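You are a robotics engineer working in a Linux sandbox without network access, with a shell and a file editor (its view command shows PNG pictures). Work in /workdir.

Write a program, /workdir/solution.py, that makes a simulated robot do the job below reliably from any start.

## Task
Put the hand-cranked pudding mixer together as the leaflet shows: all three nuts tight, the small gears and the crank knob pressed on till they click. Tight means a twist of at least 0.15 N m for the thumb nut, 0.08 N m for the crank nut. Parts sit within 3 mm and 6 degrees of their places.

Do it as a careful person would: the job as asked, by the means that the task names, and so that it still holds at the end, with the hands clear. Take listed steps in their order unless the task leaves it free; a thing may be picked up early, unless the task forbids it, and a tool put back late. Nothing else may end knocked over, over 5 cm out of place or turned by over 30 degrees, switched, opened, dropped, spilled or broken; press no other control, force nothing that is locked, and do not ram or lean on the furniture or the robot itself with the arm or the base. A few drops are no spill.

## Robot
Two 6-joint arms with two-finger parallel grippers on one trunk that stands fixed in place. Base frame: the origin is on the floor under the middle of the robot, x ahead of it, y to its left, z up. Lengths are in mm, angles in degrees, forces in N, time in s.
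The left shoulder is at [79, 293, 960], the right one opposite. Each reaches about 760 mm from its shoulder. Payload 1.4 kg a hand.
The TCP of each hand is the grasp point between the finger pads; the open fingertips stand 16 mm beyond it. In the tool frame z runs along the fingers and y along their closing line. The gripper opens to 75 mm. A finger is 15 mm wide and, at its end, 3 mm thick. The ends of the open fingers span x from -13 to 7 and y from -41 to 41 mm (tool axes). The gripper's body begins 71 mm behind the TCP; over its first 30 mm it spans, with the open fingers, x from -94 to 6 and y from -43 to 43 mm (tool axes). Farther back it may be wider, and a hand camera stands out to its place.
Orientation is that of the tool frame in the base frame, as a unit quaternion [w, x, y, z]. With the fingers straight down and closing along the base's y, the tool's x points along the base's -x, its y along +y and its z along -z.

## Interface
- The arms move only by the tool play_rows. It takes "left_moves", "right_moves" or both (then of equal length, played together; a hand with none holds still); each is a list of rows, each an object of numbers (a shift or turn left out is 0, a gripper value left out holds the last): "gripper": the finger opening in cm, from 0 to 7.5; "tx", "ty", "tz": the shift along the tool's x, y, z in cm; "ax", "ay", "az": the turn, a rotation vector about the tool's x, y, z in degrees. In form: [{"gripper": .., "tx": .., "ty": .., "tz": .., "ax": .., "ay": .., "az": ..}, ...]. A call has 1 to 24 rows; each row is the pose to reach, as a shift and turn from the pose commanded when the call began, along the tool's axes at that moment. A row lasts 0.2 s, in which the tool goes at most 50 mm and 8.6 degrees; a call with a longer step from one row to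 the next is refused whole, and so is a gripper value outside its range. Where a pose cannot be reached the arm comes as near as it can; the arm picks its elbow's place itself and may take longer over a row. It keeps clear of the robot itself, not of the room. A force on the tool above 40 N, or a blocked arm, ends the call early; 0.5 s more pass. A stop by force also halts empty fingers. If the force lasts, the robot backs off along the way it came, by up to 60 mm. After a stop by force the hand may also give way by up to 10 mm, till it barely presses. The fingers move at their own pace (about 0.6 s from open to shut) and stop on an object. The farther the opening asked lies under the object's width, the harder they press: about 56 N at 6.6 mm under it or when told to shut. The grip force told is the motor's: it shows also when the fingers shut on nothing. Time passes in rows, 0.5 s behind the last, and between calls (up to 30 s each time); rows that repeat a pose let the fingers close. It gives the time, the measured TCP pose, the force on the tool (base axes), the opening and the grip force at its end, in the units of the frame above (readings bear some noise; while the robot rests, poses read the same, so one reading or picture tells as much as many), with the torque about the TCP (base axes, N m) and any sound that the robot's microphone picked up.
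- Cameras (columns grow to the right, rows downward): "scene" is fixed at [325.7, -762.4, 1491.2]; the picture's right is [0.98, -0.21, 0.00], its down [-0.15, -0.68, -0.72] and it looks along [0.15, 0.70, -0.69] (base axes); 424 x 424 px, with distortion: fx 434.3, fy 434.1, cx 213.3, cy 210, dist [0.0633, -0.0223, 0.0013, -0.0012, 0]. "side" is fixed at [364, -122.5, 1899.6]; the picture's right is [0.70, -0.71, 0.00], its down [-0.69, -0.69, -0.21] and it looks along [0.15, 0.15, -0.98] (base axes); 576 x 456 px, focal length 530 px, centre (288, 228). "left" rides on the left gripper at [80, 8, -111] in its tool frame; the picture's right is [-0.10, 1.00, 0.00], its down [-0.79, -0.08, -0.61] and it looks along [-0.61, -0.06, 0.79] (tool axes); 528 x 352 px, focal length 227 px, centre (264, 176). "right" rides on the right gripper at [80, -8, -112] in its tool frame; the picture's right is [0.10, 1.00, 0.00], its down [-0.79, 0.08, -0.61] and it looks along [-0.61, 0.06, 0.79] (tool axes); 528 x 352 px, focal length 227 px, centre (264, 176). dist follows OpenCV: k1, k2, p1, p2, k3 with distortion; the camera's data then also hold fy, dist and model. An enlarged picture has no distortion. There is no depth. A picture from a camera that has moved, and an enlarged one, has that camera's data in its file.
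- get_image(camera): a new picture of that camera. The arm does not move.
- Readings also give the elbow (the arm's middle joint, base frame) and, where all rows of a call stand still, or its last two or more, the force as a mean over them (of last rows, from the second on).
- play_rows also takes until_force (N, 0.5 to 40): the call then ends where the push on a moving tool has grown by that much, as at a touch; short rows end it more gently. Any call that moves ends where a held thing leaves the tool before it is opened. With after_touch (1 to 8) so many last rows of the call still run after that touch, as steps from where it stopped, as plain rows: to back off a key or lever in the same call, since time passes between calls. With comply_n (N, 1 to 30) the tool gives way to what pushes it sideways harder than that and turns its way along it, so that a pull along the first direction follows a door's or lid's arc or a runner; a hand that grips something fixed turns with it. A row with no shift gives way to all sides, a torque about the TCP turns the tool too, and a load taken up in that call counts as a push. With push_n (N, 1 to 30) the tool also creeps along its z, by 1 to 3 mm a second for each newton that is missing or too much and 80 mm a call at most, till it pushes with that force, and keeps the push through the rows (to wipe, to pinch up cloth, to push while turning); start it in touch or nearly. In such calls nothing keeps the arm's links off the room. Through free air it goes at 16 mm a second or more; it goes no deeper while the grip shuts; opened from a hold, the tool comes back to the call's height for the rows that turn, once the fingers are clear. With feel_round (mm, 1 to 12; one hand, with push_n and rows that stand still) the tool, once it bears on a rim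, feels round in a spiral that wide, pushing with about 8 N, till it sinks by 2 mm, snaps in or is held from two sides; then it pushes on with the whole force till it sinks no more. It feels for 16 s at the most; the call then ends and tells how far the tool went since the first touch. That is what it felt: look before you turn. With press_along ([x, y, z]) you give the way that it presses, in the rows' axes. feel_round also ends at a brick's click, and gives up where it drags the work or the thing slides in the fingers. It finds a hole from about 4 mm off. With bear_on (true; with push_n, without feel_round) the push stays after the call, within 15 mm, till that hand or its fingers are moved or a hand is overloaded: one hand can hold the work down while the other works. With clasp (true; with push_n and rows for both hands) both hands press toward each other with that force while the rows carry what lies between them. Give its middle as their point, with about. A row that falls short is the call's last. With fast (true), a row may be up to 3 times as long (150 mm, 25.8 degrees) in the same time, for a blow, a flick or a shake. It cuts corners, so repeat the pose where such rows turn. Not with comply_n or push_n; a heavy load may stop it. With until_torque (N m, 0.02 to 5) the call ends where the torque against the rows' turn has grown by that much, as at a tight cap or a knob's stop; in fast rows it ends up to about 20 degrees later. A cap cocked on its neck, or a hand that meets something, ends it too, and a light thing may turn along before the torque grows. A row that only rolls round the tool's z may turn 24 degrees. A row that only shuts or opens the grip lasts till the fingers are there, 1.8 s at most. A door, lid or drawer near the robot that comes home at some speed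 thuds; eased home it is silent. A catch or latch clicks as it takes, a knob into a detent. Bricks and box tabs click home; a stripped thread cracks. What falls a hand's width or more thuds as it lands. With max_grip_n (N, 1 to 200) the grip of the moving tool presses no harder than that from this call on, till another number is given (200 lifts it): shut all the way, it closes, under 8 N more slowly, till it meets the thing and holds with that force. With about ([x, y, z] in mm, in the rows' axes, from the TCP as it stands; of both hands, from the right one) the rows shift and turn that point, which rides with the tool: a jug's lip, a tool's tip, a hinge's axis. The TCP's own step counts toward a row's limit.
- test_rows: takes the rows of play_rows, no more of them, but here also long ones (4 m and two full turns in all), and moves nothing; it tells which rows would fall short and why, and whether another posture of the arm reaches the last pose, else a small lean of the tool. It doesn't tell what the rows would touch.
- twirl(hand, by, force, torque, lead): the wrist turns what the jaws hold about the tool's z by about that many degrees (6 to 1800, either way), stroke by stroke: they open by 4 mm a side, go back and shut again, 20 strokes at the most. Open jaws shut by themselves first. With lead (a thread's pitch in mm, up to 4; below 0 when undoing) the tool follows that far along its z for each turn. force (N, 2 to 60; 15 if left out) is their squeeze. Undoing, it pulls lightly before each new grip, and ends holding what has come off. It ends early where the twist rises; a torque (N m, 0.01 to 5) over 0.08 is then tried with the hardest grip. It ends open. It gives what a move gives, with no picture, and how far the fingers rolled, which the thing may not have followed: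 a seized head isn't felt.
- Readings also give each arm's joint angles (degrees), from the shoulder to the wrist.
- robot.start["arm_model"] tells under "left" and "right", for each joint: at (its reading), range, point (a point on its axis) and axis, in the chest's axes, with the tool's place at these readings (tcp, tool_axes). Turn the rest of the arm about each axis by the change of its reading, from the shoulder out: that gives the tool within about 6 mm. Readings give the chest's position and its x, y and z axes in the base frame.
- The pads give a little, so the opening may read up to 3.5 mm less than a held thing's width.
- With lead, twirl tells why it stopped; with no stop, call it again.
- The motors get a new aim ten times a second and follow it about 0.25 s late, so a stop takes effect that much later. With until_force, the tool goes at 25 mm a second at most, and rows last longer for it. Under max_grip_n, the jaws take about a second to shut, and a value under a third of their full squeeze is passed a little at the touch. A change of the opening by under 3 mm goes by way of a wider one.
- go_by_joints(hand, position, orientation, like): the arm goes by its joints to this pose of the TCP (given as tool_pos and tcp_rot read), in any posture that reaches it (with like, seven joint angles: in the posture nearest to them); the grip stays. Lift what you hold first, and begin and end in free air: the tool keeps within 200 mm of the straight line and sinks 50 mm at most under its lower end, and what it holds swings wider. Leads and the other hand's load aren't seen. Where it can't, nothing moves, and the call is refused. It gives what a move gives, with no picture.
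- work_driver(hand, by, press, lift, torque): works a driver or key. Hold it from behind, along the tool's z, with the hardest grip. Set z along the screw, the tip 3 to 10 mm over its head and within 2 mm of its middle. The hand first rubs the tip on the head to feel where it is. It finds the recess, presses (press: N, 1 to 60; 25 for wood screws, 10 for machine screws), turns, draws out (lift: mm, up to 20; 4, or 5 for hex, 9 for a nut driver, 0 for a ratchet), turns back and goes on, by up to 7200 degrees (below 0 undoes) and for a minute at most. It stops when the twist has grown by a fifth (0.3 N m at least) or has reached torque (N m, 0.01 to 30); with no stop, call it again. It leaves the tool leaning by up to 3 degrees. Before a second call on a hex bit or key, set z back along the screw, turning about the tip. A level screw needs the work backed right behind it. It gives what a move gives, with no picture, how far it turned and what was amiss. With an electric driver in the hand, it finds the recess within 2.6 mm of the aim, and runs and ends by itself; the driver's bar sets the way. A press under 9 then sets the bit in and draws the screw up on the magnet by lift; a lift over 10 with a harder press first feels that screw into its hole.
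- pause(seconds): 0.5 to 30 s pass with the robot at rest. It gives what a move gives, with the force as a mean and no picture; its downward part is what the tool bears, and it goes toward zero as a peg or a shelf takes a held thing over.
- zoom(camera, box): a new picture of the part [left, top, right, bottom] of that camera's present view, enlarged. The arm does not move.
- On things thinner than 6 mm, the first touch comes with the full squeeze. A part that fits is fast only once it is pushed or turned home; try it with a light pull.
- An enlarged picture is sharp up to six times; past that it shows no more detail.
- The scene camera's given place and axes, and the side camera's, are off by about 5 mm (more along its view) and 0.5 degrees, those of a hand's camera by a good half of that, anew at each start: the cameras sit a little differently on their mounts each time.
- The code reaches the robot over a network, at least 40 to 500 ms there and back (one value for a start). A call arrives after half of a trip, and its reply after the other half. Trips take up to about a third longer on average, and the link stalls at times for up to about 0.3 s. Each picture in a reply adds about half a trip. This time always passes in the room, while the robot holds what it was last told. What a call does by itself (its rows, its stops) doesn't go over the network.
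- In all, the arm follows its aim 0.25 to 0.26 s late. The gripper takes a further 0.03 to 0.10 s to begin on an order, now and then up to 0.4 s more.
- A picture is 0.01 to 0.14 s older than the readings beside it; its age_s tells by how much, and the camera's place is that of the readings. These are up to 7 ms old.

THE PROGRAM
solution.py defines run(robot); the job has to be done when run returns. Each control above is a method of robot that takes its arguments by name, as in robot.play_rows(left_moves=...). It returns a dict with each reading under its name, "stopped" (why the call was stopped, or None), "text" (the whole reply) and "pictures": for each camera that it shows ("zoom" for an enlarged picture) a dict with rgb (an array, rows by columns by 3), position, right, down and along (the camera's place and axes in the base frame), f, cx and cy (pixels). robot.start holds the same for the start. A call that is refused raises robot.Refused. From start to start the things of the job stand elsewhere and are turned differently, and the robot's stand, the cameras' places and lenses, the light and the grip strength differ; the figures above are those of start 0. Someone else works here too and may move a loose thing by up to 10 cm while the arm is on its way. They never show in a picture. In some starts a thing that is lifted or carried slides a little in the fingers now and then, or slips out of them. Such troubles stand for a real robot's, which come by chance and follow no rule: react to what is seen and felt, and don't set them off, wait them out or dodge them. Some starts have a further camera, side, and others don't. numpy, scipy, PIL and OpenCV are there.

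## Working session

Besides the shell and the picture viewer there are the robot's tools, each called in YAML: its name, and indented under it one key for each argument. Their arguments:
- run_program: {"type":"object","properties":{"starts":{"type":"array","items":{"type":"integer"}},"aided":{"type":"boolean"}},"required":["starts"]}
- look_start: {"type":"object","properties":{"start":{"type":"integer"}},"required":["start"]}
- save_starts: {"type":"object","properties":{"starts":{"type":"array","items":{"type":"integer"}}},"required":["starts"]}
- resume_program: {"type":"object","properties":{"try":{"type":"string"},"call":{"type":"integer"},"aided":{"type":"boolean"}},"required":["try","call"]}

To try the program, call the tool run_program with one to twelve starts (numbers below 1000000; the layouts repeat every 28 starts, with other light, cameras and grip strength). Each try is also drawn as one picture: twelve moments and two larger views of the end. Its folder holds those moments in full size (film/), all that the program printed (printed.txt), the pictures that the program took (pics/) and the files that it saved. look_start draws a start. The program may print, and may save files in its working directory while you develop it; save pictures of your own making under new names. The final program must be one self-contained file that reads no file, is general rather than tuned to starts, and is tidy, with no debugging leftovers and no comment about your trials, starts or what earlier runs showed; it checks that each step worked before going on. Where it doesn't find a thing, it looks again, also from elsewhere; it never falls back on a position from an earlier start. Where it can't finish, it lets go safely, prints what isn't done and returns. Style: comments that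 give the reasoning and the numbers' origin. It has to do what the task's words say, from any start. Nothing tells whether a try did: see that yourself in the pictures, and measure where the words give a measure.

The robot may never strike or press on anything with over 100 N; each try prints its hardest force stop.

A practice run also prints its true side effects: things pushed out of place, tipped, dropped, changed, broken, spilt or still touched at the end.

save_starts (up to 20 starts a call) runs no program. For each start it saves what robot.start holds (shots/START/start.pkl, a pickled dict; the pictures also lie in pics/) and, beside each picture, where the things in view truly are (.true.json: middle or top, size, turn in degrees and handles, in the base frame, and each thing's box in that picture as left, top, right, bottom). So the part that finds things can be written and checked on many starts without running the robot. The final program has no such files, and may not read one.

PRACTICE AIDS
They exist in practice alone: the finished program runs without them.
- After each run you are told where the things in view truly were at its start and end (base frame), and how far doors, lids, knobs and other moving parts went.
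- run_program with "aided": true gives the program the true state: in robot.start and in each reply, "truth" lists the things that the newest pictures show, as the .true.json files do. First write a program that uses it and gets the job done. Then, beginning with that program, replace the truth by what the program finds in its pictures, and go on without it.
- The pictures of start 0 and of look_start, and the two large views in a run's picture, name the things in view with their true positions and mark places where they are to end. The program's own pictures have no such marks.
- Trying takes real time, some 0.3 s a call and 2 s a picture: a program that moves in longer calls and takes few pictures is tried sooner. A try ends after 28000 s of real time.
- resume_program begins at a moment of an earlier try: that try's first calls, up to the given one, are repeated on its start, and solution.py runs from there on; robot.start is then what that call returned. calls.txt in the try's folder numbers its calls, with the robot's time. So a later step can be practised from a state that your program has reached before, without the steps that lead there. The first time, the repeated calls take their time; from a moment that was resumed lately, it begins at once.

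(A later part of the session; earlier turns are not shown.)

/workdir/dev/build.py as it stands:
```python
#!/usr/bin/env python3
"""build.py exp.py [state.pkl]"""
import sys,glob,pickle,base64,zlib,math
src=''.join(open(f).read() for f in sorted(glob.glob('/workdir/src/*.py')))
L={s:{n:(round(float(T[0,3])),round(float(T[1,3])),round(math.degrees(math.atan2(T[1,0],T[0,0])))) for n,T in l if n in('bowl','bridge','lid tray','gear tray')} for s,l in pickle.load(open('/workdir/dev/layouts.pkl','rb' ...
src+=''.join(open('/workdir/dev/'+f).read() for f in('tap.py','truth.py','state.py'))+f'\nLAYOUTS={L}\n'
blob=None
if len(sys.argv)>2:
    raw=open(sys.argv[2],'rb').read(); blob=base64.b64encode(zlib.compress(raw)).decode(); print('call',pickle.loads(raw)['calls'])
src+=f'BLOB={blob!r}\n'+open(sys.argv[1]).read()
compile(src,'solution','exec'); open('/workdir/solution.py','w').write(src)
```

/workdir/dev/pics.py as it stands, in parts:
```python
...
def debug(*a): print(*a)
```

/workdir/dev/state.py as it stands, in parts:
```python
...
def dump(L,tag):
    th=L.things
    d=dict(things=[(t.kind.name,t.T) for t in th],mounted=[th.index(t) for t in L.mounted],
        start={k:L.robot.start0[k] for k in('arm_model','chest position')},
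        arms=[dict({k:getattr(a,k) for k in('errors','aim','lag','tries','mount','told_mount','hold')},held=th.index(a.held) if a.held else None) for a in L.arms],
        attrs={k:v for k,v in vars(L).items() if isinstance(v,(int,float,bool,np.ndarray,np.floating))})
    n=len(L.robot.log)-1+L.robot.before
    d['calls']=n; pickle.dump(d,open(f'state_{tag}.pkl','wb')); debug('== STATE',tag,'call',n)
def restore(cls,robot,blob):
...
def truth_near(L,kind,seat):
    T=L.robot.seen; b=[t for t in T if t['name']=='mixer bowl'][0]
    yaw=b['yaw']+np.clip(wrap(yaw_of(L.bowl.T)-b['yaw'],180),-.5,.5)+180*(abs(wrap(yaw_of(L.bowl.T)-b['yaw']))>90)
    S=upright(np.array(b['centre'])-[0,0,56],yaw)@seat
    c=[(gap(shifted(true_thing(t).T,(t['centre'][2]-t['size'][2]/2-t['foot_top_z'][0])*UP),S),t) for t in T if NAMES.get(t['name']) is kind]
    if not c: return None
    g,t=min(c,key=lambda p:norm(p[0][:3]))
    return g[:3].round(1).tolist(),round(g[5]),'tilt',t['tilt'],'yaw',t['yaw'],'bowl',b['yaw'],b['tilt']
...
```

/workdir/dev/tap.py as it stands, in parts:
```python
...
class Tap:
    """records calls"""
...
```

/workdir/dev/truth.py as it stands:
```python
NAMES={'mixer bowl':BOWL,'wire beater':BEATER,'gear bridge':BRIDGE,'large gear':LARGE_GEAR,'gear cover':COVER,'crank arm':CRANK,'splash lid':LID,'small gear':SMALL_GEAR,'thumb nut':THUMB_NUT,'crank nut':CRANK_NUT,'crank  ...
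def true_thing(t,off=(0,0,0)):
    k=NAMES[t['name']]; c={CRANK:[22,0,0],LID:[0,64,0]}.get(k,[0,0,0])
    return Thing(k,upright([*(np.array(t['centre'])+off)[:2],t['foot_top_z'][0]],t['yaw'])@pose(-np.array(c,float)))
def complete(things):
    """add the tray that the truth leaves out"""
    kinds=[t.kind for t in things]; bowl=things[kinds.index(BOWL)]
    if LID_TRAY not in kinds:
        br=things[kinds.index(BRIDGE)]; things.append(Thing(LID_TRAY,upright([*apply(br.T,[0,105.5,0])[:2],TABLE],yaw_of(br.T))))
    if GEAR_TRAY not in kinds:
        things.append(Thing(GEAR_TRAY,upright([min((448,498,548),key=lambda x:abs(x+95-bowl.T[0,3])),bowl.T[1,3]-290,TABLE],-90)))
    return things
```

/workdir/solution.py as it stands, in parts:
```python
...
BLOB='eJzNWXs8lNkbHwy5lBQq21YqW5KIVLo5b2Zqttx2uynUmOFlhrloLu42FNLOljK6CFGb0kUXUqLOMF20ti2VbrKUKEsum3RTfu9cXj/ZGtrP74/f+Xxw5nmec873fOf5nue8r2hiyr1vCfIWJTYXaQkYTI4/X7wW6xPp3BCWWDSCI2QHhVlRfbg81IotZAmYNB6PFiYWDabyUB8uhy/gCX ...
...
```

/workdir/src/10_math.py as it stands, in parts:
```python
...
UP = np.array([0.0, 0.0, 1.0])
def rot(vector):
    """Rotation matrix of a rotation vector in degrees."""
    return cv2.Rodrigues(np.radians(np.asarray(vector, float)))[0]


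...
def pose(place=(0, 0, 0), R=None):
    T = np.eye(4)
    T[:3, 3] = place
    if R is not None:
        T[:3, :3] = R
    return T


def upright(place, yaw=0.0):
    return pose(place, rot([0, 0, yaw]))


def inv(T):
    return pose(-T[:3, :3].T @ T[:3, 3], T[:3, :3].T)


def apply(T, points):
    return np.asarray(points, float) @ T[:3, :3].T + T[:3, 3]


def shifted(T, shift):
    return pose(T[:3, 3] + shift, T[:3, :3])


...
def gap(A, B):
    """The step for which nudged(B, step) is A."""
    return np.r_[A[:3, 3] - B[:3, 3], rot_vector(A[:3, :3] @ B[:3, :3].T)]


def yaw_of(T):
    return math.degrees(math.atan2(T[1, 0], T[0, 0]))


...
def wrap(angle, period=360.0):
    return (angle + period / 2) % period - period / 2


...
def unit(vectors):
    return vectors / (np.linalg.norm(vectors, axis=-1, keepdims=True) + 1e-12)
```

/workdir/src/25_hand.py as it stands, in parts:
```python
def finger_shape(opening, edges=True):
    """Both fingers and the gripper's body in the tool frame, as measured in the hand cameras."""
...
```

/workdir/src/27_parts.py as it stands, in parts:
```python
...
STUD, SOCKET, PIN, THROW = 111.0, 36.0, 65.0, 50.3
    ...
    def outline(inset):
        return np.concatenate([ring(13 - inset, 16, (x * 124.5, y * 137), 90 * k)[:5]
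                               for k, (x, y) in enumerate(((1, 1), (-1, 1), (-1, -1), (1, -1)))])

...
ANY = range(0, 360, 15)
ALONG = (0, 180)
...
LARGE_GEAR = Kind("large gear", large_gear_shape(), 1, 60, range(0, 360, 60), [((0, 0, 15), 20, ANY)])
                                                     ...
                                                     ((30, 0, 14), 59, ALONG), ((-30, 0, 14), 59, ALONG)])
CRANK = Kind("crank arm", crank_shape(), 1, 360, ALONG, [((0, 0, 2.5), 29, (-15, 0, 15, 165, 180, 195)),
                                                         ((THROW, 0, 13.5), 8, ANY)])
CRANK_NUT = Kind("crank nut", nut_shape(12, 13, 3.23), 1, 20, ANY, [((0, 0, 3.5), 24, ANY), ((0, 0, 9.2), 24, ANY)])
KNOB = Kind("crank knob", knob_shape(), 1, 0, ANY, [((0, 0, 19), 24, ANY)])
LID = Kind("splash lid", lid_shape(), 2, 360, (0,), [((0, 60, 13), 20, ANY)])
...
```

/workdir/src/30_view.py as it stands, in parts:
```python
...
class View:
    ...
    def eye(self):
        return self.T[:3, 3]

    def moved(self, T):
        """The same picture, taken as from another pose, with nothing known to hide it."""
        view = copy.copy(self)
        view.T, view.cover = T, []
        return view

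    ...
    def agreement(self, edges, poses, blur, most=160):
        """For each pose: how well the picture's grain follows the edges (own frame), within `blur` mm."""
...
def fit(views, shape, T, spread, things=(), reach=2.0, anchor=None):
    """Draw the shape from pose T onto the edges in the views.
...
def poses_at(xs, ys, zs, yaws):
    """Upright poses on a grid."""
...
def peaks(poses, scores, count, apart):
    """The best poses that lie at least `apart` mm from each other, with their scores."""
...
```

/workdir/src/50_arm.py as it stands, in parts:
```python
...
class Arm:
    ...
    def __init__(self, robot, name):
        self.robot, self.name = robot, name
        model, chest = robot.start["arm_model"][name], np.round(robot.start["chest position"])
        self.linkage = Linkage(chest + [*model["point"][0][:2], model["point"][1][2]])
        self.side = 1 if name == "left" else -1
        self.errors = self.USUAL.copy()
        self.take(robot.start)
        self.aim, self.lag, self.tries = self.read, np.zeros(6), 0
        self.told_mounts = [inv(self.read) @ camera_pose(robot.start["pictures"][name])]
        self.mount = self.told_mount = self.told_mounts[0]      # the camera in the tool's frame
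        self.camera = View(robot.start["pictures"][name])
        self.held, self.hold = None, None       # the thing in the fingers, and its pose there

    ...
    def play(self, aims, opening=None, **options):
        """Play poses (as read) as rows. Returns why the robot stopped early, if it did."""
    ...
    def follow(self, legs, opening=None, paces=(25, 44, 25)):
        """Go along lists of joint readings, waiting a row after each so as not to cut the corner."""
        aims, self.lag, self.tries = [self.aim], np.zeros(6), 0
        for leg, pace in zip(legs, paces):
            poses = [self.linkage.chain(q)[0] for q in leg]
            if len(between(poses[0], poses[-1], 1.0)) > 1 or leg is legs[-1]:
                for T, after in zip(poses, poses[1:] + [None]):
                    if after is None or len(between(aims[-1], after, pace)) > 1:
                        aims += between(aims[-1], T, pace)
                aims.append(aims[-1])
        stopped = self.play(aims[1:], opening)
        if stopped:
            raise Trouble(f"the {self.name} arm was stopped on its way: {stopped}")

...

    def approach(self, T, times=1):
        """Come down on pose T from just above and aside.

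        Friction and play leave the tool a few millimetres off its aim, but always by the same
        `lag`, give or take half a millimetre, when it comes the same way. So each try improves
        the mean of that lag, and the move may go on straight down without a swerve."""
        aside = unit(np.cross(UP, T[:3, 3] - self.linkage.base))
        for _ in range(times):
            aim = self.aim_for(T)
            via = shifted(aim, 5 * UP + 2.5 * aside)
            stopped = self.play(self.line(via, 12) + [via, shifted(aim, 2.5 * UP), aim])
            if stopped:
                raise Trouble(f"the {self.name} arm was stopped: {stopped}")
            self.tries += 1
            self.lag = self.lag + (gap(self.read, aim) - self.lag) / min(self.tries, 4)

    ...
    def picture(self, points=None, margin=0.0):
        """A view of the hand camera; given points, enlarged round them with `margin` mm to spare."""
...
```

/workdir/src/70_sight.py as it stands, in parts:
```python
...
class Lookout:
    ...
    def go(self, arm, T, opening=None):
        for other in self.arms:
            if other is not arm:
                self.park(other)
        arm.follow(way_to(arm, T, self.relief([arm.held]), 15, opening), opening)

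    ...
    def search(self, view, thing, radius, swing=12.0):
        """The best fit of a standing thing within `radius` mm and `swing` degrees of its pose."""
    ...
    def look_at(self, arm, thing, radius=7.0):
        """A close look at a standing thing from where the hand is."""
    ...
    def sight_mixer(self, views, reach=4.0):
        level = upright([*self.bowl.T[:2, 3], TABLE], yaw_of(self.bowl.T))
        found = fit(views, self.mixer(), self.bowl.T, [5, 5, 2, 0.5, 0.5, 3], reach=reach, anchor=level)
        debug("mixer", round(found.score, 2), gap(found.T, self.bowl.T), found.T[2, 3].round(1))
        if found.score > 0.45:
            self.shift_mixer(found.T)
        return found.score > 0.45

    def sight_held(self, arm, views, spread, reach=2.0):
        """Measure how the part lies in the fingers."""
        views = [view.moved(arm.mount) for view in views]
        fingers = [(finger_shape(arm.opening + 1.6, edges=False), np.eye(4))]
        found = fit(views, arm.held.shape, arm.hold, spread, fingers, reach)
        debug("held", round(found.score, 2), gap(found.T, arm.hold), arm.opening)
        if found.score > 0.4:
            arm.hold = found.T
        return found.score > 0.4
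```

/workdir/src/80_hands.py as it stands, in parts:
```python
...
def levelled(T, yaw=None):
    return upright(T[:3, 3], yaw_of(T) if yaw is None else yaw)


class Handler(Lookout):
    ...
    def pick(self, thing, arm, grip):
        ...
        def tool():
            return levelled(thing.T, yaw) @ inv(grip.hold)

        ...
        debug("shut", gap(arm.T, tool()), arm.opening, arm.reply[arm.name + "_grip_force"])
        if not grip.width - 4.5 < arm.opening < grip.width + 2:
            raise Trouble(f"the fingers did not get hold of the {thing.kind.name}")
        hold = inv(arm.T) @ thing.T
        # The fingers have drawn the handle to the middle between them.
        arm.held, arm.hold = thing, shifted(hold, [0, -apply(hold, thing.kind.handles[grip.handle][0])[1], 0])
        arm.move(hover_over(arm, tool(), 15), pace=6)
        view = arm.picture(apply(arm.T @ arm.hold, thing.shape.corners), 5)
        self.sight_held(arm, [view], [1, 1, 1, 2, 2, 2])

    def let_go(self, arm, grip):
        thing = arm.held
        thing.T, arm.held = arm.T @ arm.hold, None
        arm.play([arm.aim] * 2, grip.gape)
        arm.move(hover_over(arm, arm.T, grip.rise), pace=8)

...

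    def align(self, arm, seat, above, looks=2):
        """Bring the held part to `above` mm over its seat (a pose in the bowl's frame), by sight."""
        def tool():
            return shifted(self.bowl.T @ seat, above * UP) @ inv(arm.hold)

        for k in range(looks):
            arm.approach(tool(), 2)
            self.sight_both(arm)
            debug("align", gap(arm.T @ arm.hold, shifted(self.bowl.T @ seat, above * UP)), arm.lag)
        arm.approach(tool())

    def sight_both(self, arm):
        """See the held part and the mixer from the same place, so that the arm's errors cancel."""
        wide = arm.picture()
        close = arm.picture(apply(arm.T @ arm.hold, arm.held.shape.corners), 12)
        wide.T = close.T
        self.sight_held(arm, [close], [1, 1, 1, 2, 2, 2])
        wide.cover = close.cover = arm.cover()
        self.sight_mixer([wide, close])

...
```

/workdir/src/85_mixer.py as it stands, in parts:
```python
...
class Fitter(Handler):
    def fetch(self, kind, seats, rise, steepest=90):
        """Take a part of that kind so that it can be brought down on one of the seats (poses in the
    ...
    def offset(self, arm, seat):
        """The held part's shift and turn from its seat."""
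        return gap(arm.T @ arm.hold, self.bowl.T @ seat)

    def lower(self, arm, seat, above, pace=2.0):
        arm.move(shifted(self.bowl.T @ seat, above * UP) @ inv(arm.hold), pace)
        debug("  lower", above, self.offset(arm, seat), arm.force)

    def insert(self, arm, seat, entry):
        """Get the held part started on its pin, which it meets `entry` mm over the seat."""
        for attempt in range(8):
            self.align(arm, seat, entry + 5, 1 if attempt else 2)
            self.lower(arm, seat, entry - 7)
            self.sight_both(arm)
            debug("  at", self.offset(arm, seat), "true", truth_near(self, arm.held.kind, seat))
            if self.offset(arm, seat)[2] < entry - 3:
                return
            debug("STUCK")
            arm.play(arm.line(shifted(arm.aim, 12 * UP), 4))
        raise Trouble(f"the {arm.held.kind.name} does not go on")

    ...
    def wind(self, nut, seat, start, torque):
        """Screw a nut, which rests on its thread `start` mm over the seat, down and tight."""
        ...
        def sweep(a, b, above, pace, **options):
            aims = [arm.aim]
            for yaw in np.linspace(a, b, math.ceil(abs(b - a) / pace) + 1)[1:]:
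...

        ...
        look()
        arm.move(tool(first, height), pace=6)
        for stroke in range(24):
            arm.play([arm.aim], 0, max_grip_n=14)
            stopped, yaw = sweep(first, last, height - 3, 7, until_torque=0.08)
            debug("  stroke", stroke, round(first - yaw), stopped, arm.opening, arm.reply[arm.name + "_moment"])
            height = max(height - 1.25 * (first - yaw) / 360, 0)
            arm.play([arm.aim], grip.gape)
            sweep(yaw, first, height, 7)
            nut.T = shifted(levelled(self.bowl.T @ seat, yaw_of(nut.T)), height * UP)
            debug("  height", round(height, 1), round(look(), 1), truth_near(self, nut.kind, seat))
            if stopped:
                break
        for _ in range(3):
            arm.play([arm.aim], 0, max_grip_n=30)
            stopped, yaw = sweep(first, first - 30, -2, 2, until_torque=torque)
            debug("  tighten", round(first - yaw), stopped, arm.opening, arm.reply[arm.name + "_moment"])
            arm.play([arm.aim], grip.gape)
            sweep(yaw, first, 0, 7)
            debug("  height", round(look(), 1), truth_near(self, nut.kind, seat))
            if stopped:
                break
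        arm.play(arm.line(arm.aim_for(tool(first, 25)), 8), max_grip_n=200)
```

View /tmp/a.png

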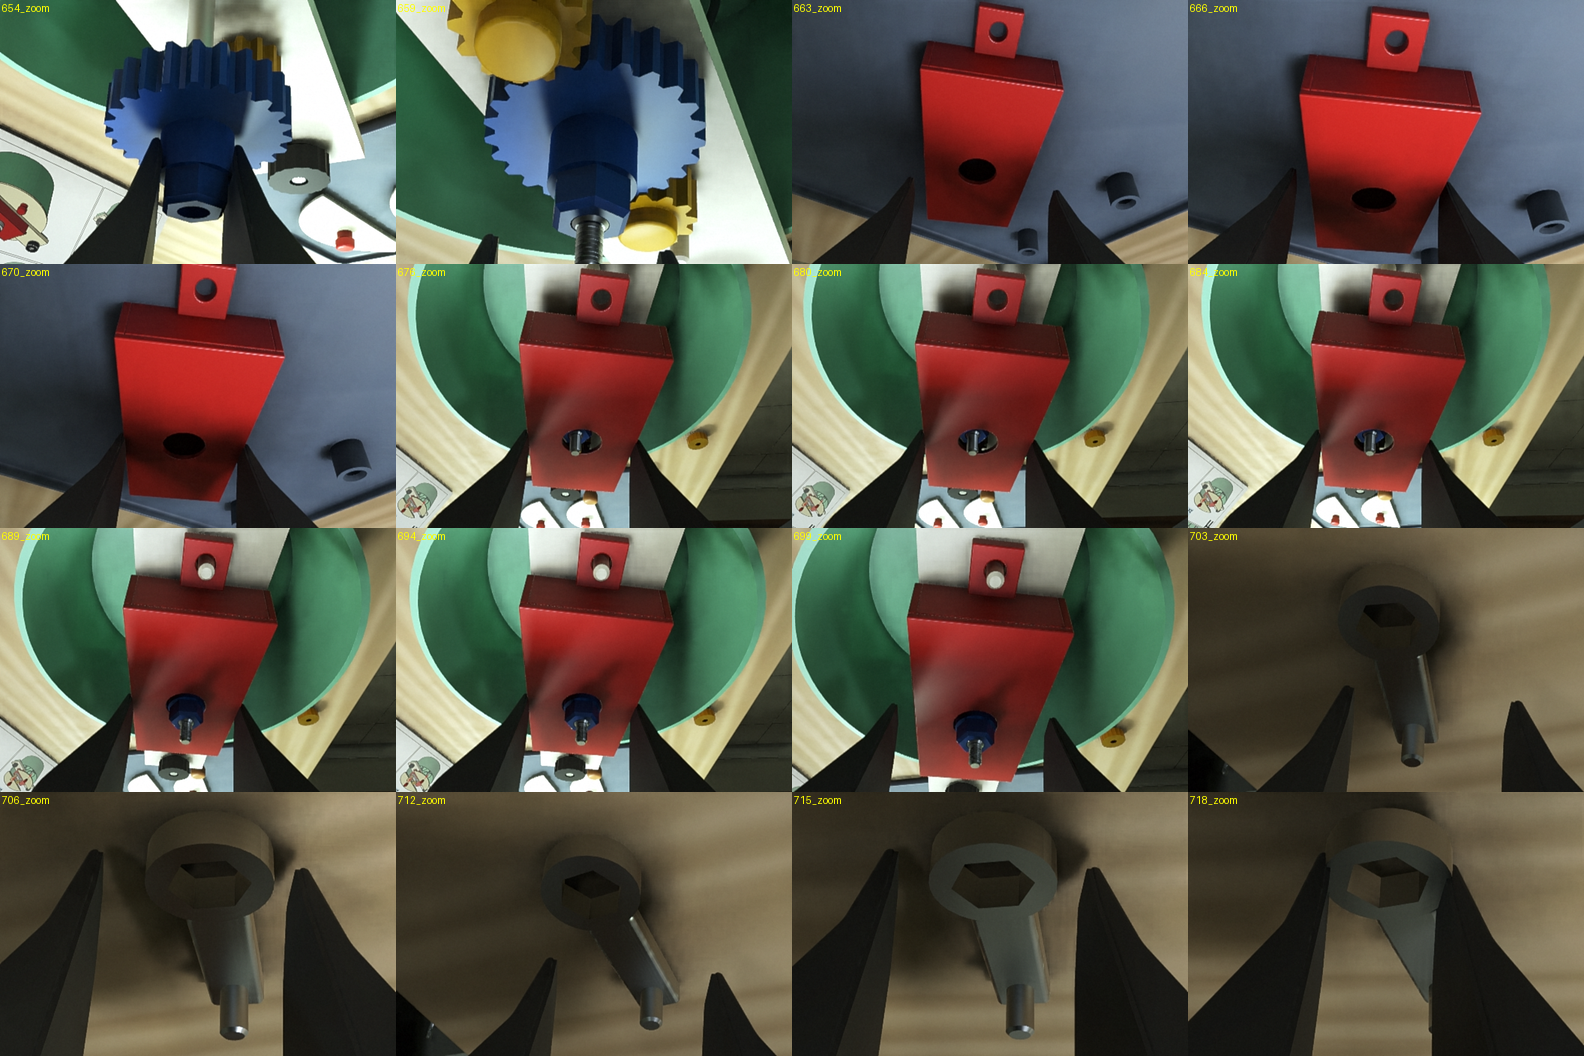

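```bash
cd /workdir; python3 - <<'EOF'
def sub(p,a,b):
    s=open(p).read(); assert a in s,(p,a); open(p,'w').write(s.replace(a,b))
sub('src/27_parts.py','''[((0, 0, 2.5), 29, (-15, 0, 15, 165, 180, 195)),
                                                         ((THROW, 0, 13.5), 8, ANY)])''','''[((29, 0, 2), 15, ALONG), ((THROW, 0, 11), 8, ANY)])''')
sub('src/50_arm.py','''        self.aim, self.lag, self.tries = self.read, np.zeros(6), 0
        self.told_mounts''','''        self.aim, self.lag, self.tries, self.adrift = self.read, np.zeros(6), 0, False
        self.told_mounts''')
sub('src/50_arm.py','''                self.aim, self.lag, self.tries = self.read, np.zeros(6), 0
            if stopped:
                return stopped
        return None
''','''                self.aim, self.lag, self.tries, self.adrift = self.read, np.zeros(6), 0, True
            if stopped:
                return stopped
        return None

    def settle(self):
        """In free air the tool rests on its aim, which a load at the last stop may have hidden."""
        if self.adrift:
            self.aim, self.lag, self.tries, self.adrift = self.read, np.zeros(6), 0, False
''')
sub('src/50_arm.py','''        aims, self.lag, self.tries = [self.aim], np.zeros(6), 0
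''','''        self.settle()
        aims, self.lag, self.tries = [self.aim], np.zeros(6), 0
''')
sub('src/50_arm.py','''    def approach(self, T, times=1):''','''    def approach(self, T, times=1, away=np.zeros(3)):''')
sub('src/50_arm.py','''        aside = unit(np.cross(UP, T[:3, 3] - self.linkage.base))
''','''        self.settle()
        aside = unit(np.cross(UP, T[:3, 3] - self.linkage.base))
        aside = away + (aside if aside @ away >= 0 else -aside)
''')
s=open('src/70_sight.py').read()
a=s.index('    def sight_held')
s=s[:a]+'''    def sight_held(self, arm, view):
        """Measure how the part lies in the fingers. It can only slide and turn in the plane between them."""
        view, shape = view.moved(arm.mount), arm.held.shape
        fingers = [(finger_shape(arm.opening + 1.6, edges=False), np.eye(4))]
        spread = [1, 1, 1, 2, 2, 2]
        best = fit([view], shape, arm.hold, spread, fingers)
        pads, poses = pose([0, 0, 10]), []
        for turn in np.arange(-32, 33, 4):
            turned = pads @ pose(R=rot([0, turn, 0])) @ inv(pads) @ arm.hold
            poses.append(poses_at(np.arange(-12, 13, 2), [0], np.arange(-10, 21, 2), [0]) @ turned)
        poses = np.concatenate(poses)
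        scores = view.agreement(view.outline(shape, arm.hold, fingers), poses, 1.2)
        for T, _ in peaks(poses, scores, 3, 3):
            slid = fit([view], shape, T, [3, 1, 3, 2, 4, 4], fingers, 3)
            slid = fit([view], shape, slid.T, spread, fingers)
            if slid.score > best.score + 0.05:
                best = slid
        debug("held", round(best.score, 2), gap(best.T, arm.hold), arm.opening)
        if best.score > 0.4:
            arm.hold = best.T
        return best.score > 0.4


'''
open('src/70_sight.py','w').write(s)
sub('src/80_hands.py','self.sight_held(arm, [view], [1, 1, 1, 2, 2, 2])','self.sight_held(arm, view)')
sub('src/80_hands.py','self.sight_held(arm, [close], [1, 1, 1, 2, 2, 2])','self.sight_held(arm, close)')
sub('src/80_hands.py','def align(self, arm, seat, above, looks=2):','def align(self, arm, seat, above, looks=2, away=np.zeros(3)):')
sub('src/80_hands.py','arm.approach(tool(), 2)\n            self.sight_both','arm.approach(tool(), 2, away)\n            self.sight_both')
sub('src/80_hands.py','        arm.approach(tool())\n','        arm.approach(tool(), 1, away)\n')
sub('src/85_mixer.py','def insert(self, arm, seat, entry):','def insert(self, arm, seat, entry, away=np.zeros(3)):')
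sub('src/85_mixer.py','1 if attempt else 2)','1 if attempt else 2, away)')
sub('src/85_mixer.py','''            sweep(yaw, first, height, 7)
''','''            sweep(yaw, first, height, 7)
            arm.settle()
''')
sub('src/85_mixer.py','''            sweep(yaw, first, 0, 7)
''','''            sweep(yaw, first, 0, 7)
            arm.settle()
''')
EOF
cat > dev/e3.py <<'EOF'
def push(L,arm,seat,Fs):
    for F in Fs:
        arm.play([arm.aim]*5,push_n=F,press_along=(arm.T[:3,:3].T@-UP).round(3).tolist()); f=arm.force; t=arm.reply['text']
        L.sight_both(arm); debug('push',F,f,L.offset(arm,seat),truth_near(L,arm.held.kind,seat))
        if 'heard' in t: break
def finish(L,arm,grip,seat,tag):
    th=arm.held; L.let_go(arm,grip); L.mounted.append(th); th.T=L.bowl.T@seat
    v=arm.picture(); L.sight_mixer([v]); L.look_at(arm,th,3); debug('END',tag,gap(th.T,L.bowl.T@seat),truth_near(L,th.kind,seat)); dump(L,tag); return th
def step(L,kind,seats,entry,arrival,tag,click=False,down=-4):
    arm,grip,seat=fetch(L,kind,seats,max(entry,arrival)+16)
    away=(L.bowl.T@seat)[:3,1]*(kind is LID)
    L.go(arm,shifted(L.bowl.T@seat,(max(entry,arrival)+12)*UP+4*away)@inv(arm.hold)); dump(L,tag+'_over')
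    if kind is LID:
        L.align(arm,seat@pose([0,3,0]),arrival+6,1,away); L.lower(arm,seat@pose([0,3,0]),entry+8,4)
    L.insert(arm,seat,entry,away)
    if click: push(L,arm,seat,(4,8,12,16,20))
    else: L.lower(arm,seat,down,3); L.sight_both(arm); debug('  end',L.offset(arm,seat),truth_near(L,kind,seat))
    return finish(L,arm,grip,seat,tag),seat
def run(robot):
    robot=Tap(robot); L=restore(Fitter,robot,BLOB)
    for a in L.arms: a.adrift=True
    lg=[t for t in L.mounted if t.kind is LARGE_GEAR][0]; arm=L.arms[1]
    v=arm.picture(apply(lg.T,lg.shape.corners),3); f=L.search(v,lg,2,30); debug('hex',f.score,gap(f.T,lg.T),truth_near(L,LARGE_GEAR,pose([0,0,98]))); lg.T=f.T
    yaw=wrap(yaw_of(inv(L.bowl.T)@lg.T),60); debug('hex',yaw)
    cr,cs=step(L,CRANK,[upright([0,0,122.5],yaw)],9.5,21,'crank')
    nut,seat=step(L,CRANK_NUT,[pose([0,0,132])],11.5,11.5,'cnut_on',down=3)
    L.wind(nut,seat,(inv(L.bowl.T@seat)@nut.T)[2,3],0.11); dump(L,'cnut')
    L.look_at(arm,cr,3); debug('crank',truth_near(L,CRANK,cs))
    step(L,KNOB,[levelled(inv(L.bowl.T)@cr.T)@pose([THROW,0,7.8])],15,15,'knob',True)
    seats=[upright([0,0,84.5],y) for y in(0,180)]
    lid,s=step(L,LID,seats,5.5,37,'lid0')
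    step(L,LID,[s@upright([0,0,0],180)],5.5,37,'lid1')
EOF
python3 dev/build.py dev/e3.py runs/026_start2/state_cover.pkl
```

```text
call 631
```

resume_program:
  try: "026_start2"
  call: 631
  aided: true

```text
start 2: the program crashed; ended at 1076 s after 11 calls; force stops 0; side effects: hw cover is still touched; picture: runs/027_start2/film.png
truly, at the start (base frame, mm): mixer bowl middle [549.0, 99.0, 776.0], turned -90.0 degrees; wire beater middle [616.0, -82.0, 772.0], turned -59.0 degrees; wire beater middle [322.0, -326.0, 776.0], turned -131.0 degrees; gear bridge middle [382.0, 428.0, 751.0], turned -85.0 degrees; large gear middle [673.0, -215.0, 737.0], turned -26.0 degrees; gear cover middle [442.0, -217.0, 735.0], turned 117.0 degrees; crank arm middle [591.0, -408.0, 731.0], turned -11.0 degrees; splash lid middle [476.0, 469.0, 738.0], turned -85.0 degrees; splash lid middle [574.0, 477.0, 738.0], turned -85.0 degrees; small gear middle [280.0, -150.0, 728.0], turned 27.0 degrees; small gear middle [375.0, 66.0, 728.0], turned -178.0 degrees; thumb nut middle [570.0, -307.0, 731.0], turned -76.0 degrees; thumb nut middle [308.0, -41.0, 727.0], turned 119.0 degrees; crank nut middle [304.0, 227.0, 726.0], turned 118.0 degrees; crank knob middle [383.0, 146.0, 738.0], turned -130.0 degrees; grey gear tray middle [448.0, -196.0, 732.0], turned -90.0 degrees
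truly, at the end (base frame, mm): mixer bowl middle [433.0, 51.0, 776.0], turned -103.0 degrees; gear bridge middle [433.0, 50.0, 837.0], turned -103.0 degrees; large gear middle [433.0, 50.0, 835.0], turned 18.0 degrees; gear cover middle [598.0, -412.0, 749.0], turned 168.0 degrees; crank arm middle [591.0, -408.0, 731.0], turned -11.0 degrees; splash lid middle [476.0, 469.0, 738.0], turned -85.0 degrees; splash lid middle [574.0, 477.0, 738.0], turned -85.0 degrees; small gear middle [441.0, 86.0, 827.0], turned 123.0 degrees; thumb nut middle [409.0, -57.0, 825.0], turned -42.0 degrees; thumb nut middle [458.0, 159.0, 825.0], turned 157.0 degrees; crank nut middle [304.0, 227.0, 726.0], turned 118.0 degrees; crank knob middle [450.0, 335.0, 742.0], turned -40.0 degrees; grey gear tray middle [448.0, -196.0, 732.0], turned -90.0 degrees; grey lid tray middle [487.0, 437.0, 726.0], turned -85.0 degrees; press stand middle [892.0, -675.0, 767.0], turned -90.0 degrees
Traceback (most recent call last):
  File "solution.py", line 1980, in fetch
    try: return L.fetch(*a)
                ~~~~~~~^^^^
  File "solution.py", line 1800, in fetch
    return move.arm, move.grip, self.carry(thing, move, lambda goal: levelled(inv(self.bowl.T) @ goal))
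                                ~~~~~~~~~~^^^^^^^^^^^^^^^^^^^^^^^^^^^^^^^^^^^^^^^^^^^^^^^^^^^^^^^^^^^^^
  File "solution.py", line 1679, in carry
    self.pick(thing, move.arm, move.grip)
    ~~~~~~~~~^^^^^^^^^^^^^^^^^^^^^^^^^^^^
  File "solution.py", line 1571, in pick
    raise Trouble(f"the {thing.kind.name} is not where it was")
<run_path>.Trouble: the crank arm is not where it was

During handling of the above exception, another exception occurred:

Traceback (most recent call last):
  File "solution.py", line 2010, in run
    cr,cs=step(L,CRANK,[upright([0,0,122.5],yaw)],9.5,21,'crank')
          ~~~~^^^^^^^^^^^^^^^^^^^^^^^^^^^^^^^^^^^^^^^^^^^^^^^^^^^
  File "solution.py", line 1995, in step
    arm,grip,seat=fetch(L,kind,seats,max(entry,arrival)+16)
                  ~~~~~^^^^^^^^^^^^^^^^^^^^^^^^^^^^^^^^^^^^
  File "solution.py", line 1982, in fetch
    debug(e); refresh(L); return L.fetch(*a)
                                 ~~~~~~~^^^^
  File "solution.py", line 1800, in fetch
    return move.arm, move.grip, self.carry(thing, move, lambda goal: levelled(inv(self.bowl.T) @ goal))
                                ~~~~~~~~~~^^^^^^^^^^^^^^^^^^^^^^^^^^^^^^^^^^^^^^^^^^^^^^^^^^^^^^^^^^^^^
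  File "solution.py", line 1679, in carry
    self.pick(thing, move.arm, move.grip)
    ~~~~~~~~~^^^^^^^^^^^^^^^^^^^^^^^^^^^^
  File "solution.py", line 1571, in pick
    raise Trouble(f"the {thing.kind.name} is not where it was")
<run_path>.Trouble: the crank arm is not where it was
```

```bash
cd /workdir; cat runs/027*/debug.txt | cut -c1-200 | grep -v '^mixer 0.[678]\|^held 0.[678]\|^down'
```

```text
hex 0.6316722427400425 [-1.01  0.76  0.63 -0.48  0.12  0.03] ([1.0, 0.0, 0.0], 120, 'tilt', 0, 'yaw', 17.0, 'bowl', -103.0, 0)
hex -0.05052571006743278
FETCH crank arm [ 563. -398.  720.] right 20 1.8
look crank arm 0.07 [ 6.49 -4.71 -1.12  0.7   0.11 13.79]
the crank arm is not where it was
FETCH crank arm [ 563. -398.  720.] right 20 1.8
look crank arm 0.05 [ 6.31 -4.76  0.44 -0.04 -0.07 -7.85]
```

```bash
cd /workdir; ls; wc -l src/*.py dev/*.py; cat dev/e3.py; cat dev/build.py
```

```text
dev
pics
runs
shots
solution.py
src
start0
    84 src/10_math.py
   166 src/20_shape.py
    51 src/25_hand.py
   224 src/27_parts.py
   229 src/30_view.py
    78 src/40_kin.py
   237 src/50_arm.py
   122 src/60_room.py
   148 src/65_plan.py
   194 src/70_sight.py
   246 src/80_hands.py
   113 src/85_mixer.py
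    14 dev/armfit.py
    78 dev/ba.py
    54 dev/base0.py
    11 dev/build.py
    34 dev/collect.py
    16 dev/e1.py
    17 dev/e2.py
    32 dev/e3.py
    12 dev/finger0.py
    20 dev/fitpart.py
    20 dev/kin0.py
    25 dev/layouts.py
    20 dev/lib.py
    13 dev/mont.py
    12 dev/offline.py
    29 dev/orb.py
    14 dev/pics.py
    33 dev/probe1.py
    18 dev/shapes0.py
    61 dev/shapes1.py
    53 dev/state.py
    25 dev/tap.py
    12 dev/truth.py
  2515 total
def push(L,arm,seat,Fs):
    for F in Fs:
        arm.play([arm.aim]*5,push_n=F,press_along=(arm.T[:3,:3].T@-UP).round(3).tolist()); f=arm.force; t=arm.reply['text']
        L.sight_both(arm); debug('push',F,f,L.offset(arm,seat),truth_near(L,arm.held.kind,seat))
        if 'heard' in t: break
def finish(L,arm,grip,seat,tag):
    th=arm.held; L.let_go(arm,grip); L.mounted.append(th); th.T=L.bowl.T@seat
    v=arm.picture(); L.sight_mixer([v]); L.look_at(arm,th,3); debug('END',tag,gap(th.T,L.bowl.T@seat),truth_near(L,th.kind,seat)); dump(L,tag); return th
def step(L,kind,seats,entry,arrival,tag,click=False,down=-4):
    arm,grip,seat=fetch(L,kind,seats,max(entry,arrival)+16)
    away=(L.bowl.T@seat)[:3,1]*(kind is LID)
    L.go(arm,shifted(L.bowl.T@seat,(max(entry,arrival)+12)*UP+4*away)@inv(arm.hold)); dump(L,tag+'_over')
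    if kind is LID:
        L.align(arm,seat@pose([0,3,0]),arrival+6,1,away); L.lower(arm,seat@pose([0,3,0]),entry+8,4)
    L.insert(arm,seat,entry,away)
    if click: push(L,arm,seat,(4,8,12,16,20))
    else: L.lower(arm,seat,down,3); L.sight_both(arm); debug('  end',L.offset(arm,seat),truth_near(L,kind,seat))
    return finish(L,arm,grip,seat,tag),seat
def run(robot):
    robot=Tap(robot); L=restore(Fitter,robot,BLOB)
    for a in L.arms: a.adrift=True
    lg=[t for t in L.mounted if t.kind is LARGE_GEAR][0]; arm=L.arms[1]
    v=arm.picture(apply(lg.T,lg.shape.corners),3); f=L.search(v,lg,2,30); debug('hex',f.score,gap(f.T,lg.T),truth_near(L,LARGE_GEAR,pose([0,0,98]))); lg.T=f.T
    yaw=wrap(yaw_of(inv(L.bowl.T)@lg.T),60); debug('hex',yaw)
    cr,cs=step(L,CRANK,[upright([0,0,122.5],yaw)],9.5,21,'crank')
    nut,seat=step(L,CRANK_NUT,[pose([0,0,132])],11.5,11.5,'cnut_on',down=3)
    L.wind(nut,seat,(inv(L.bowl.T@seat)@nut.T)[2,3],0.11); dump(L,'cnut')
    L.look_at(arm,cr,3); debug('crank',truth_near(L,CRANK,cs))
    step(L,KNOB,[levelled(inv(L.bowl.T)@cr.T)@pose([THROW,0,7.8])],15,15,'knob',True)
    seats=[upright([0,0,84.5],y) for y in(0,180)]
    lid,s=step(L,LID,seats,5.5,37,'lid0')
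    step(L,LID,[s@upright([0,0,0],180)],5.5,37,'lid1')
#!/usr/bin/env python3
"""build.py exp.py [state.pkl]"""
import sys,glob,pickle,base64,zlib,math
src=''.join(open(f).read() for f in sorted(glob.glob('/workdir/src/*.py')))
L={s:{n:(round(float(T[0,3])),round(float(T[1,3])),round(math.degrees(math.atan2(T[1,0],T[0,0])))) for n,T in l if n in('bowl','bridge','lid tray','gear tray')} for s,l in pickle.load(open('/workdir/dev/layouts.pkl','rb')).items()}
src+=''.join(open('/workdir/dev/'+f).read() for f in('tap.py','truth.py','state.py'))+f'\nLAYOUTS={L}\n'
blob=None
if len(sys.argv)>2:
    raw=open(sys.argv[2],'rb').read(); blob=base64.b64encode(zlib.compress(raw)).decode(); print('call',pickle.loads(raw)['calls'])
src+=f'BLOB={blob!r}\n'+open(sys.argv[1]).read()
compile(src,'solution','exec'); open('/workdir/solution.py','w').write(src)
```

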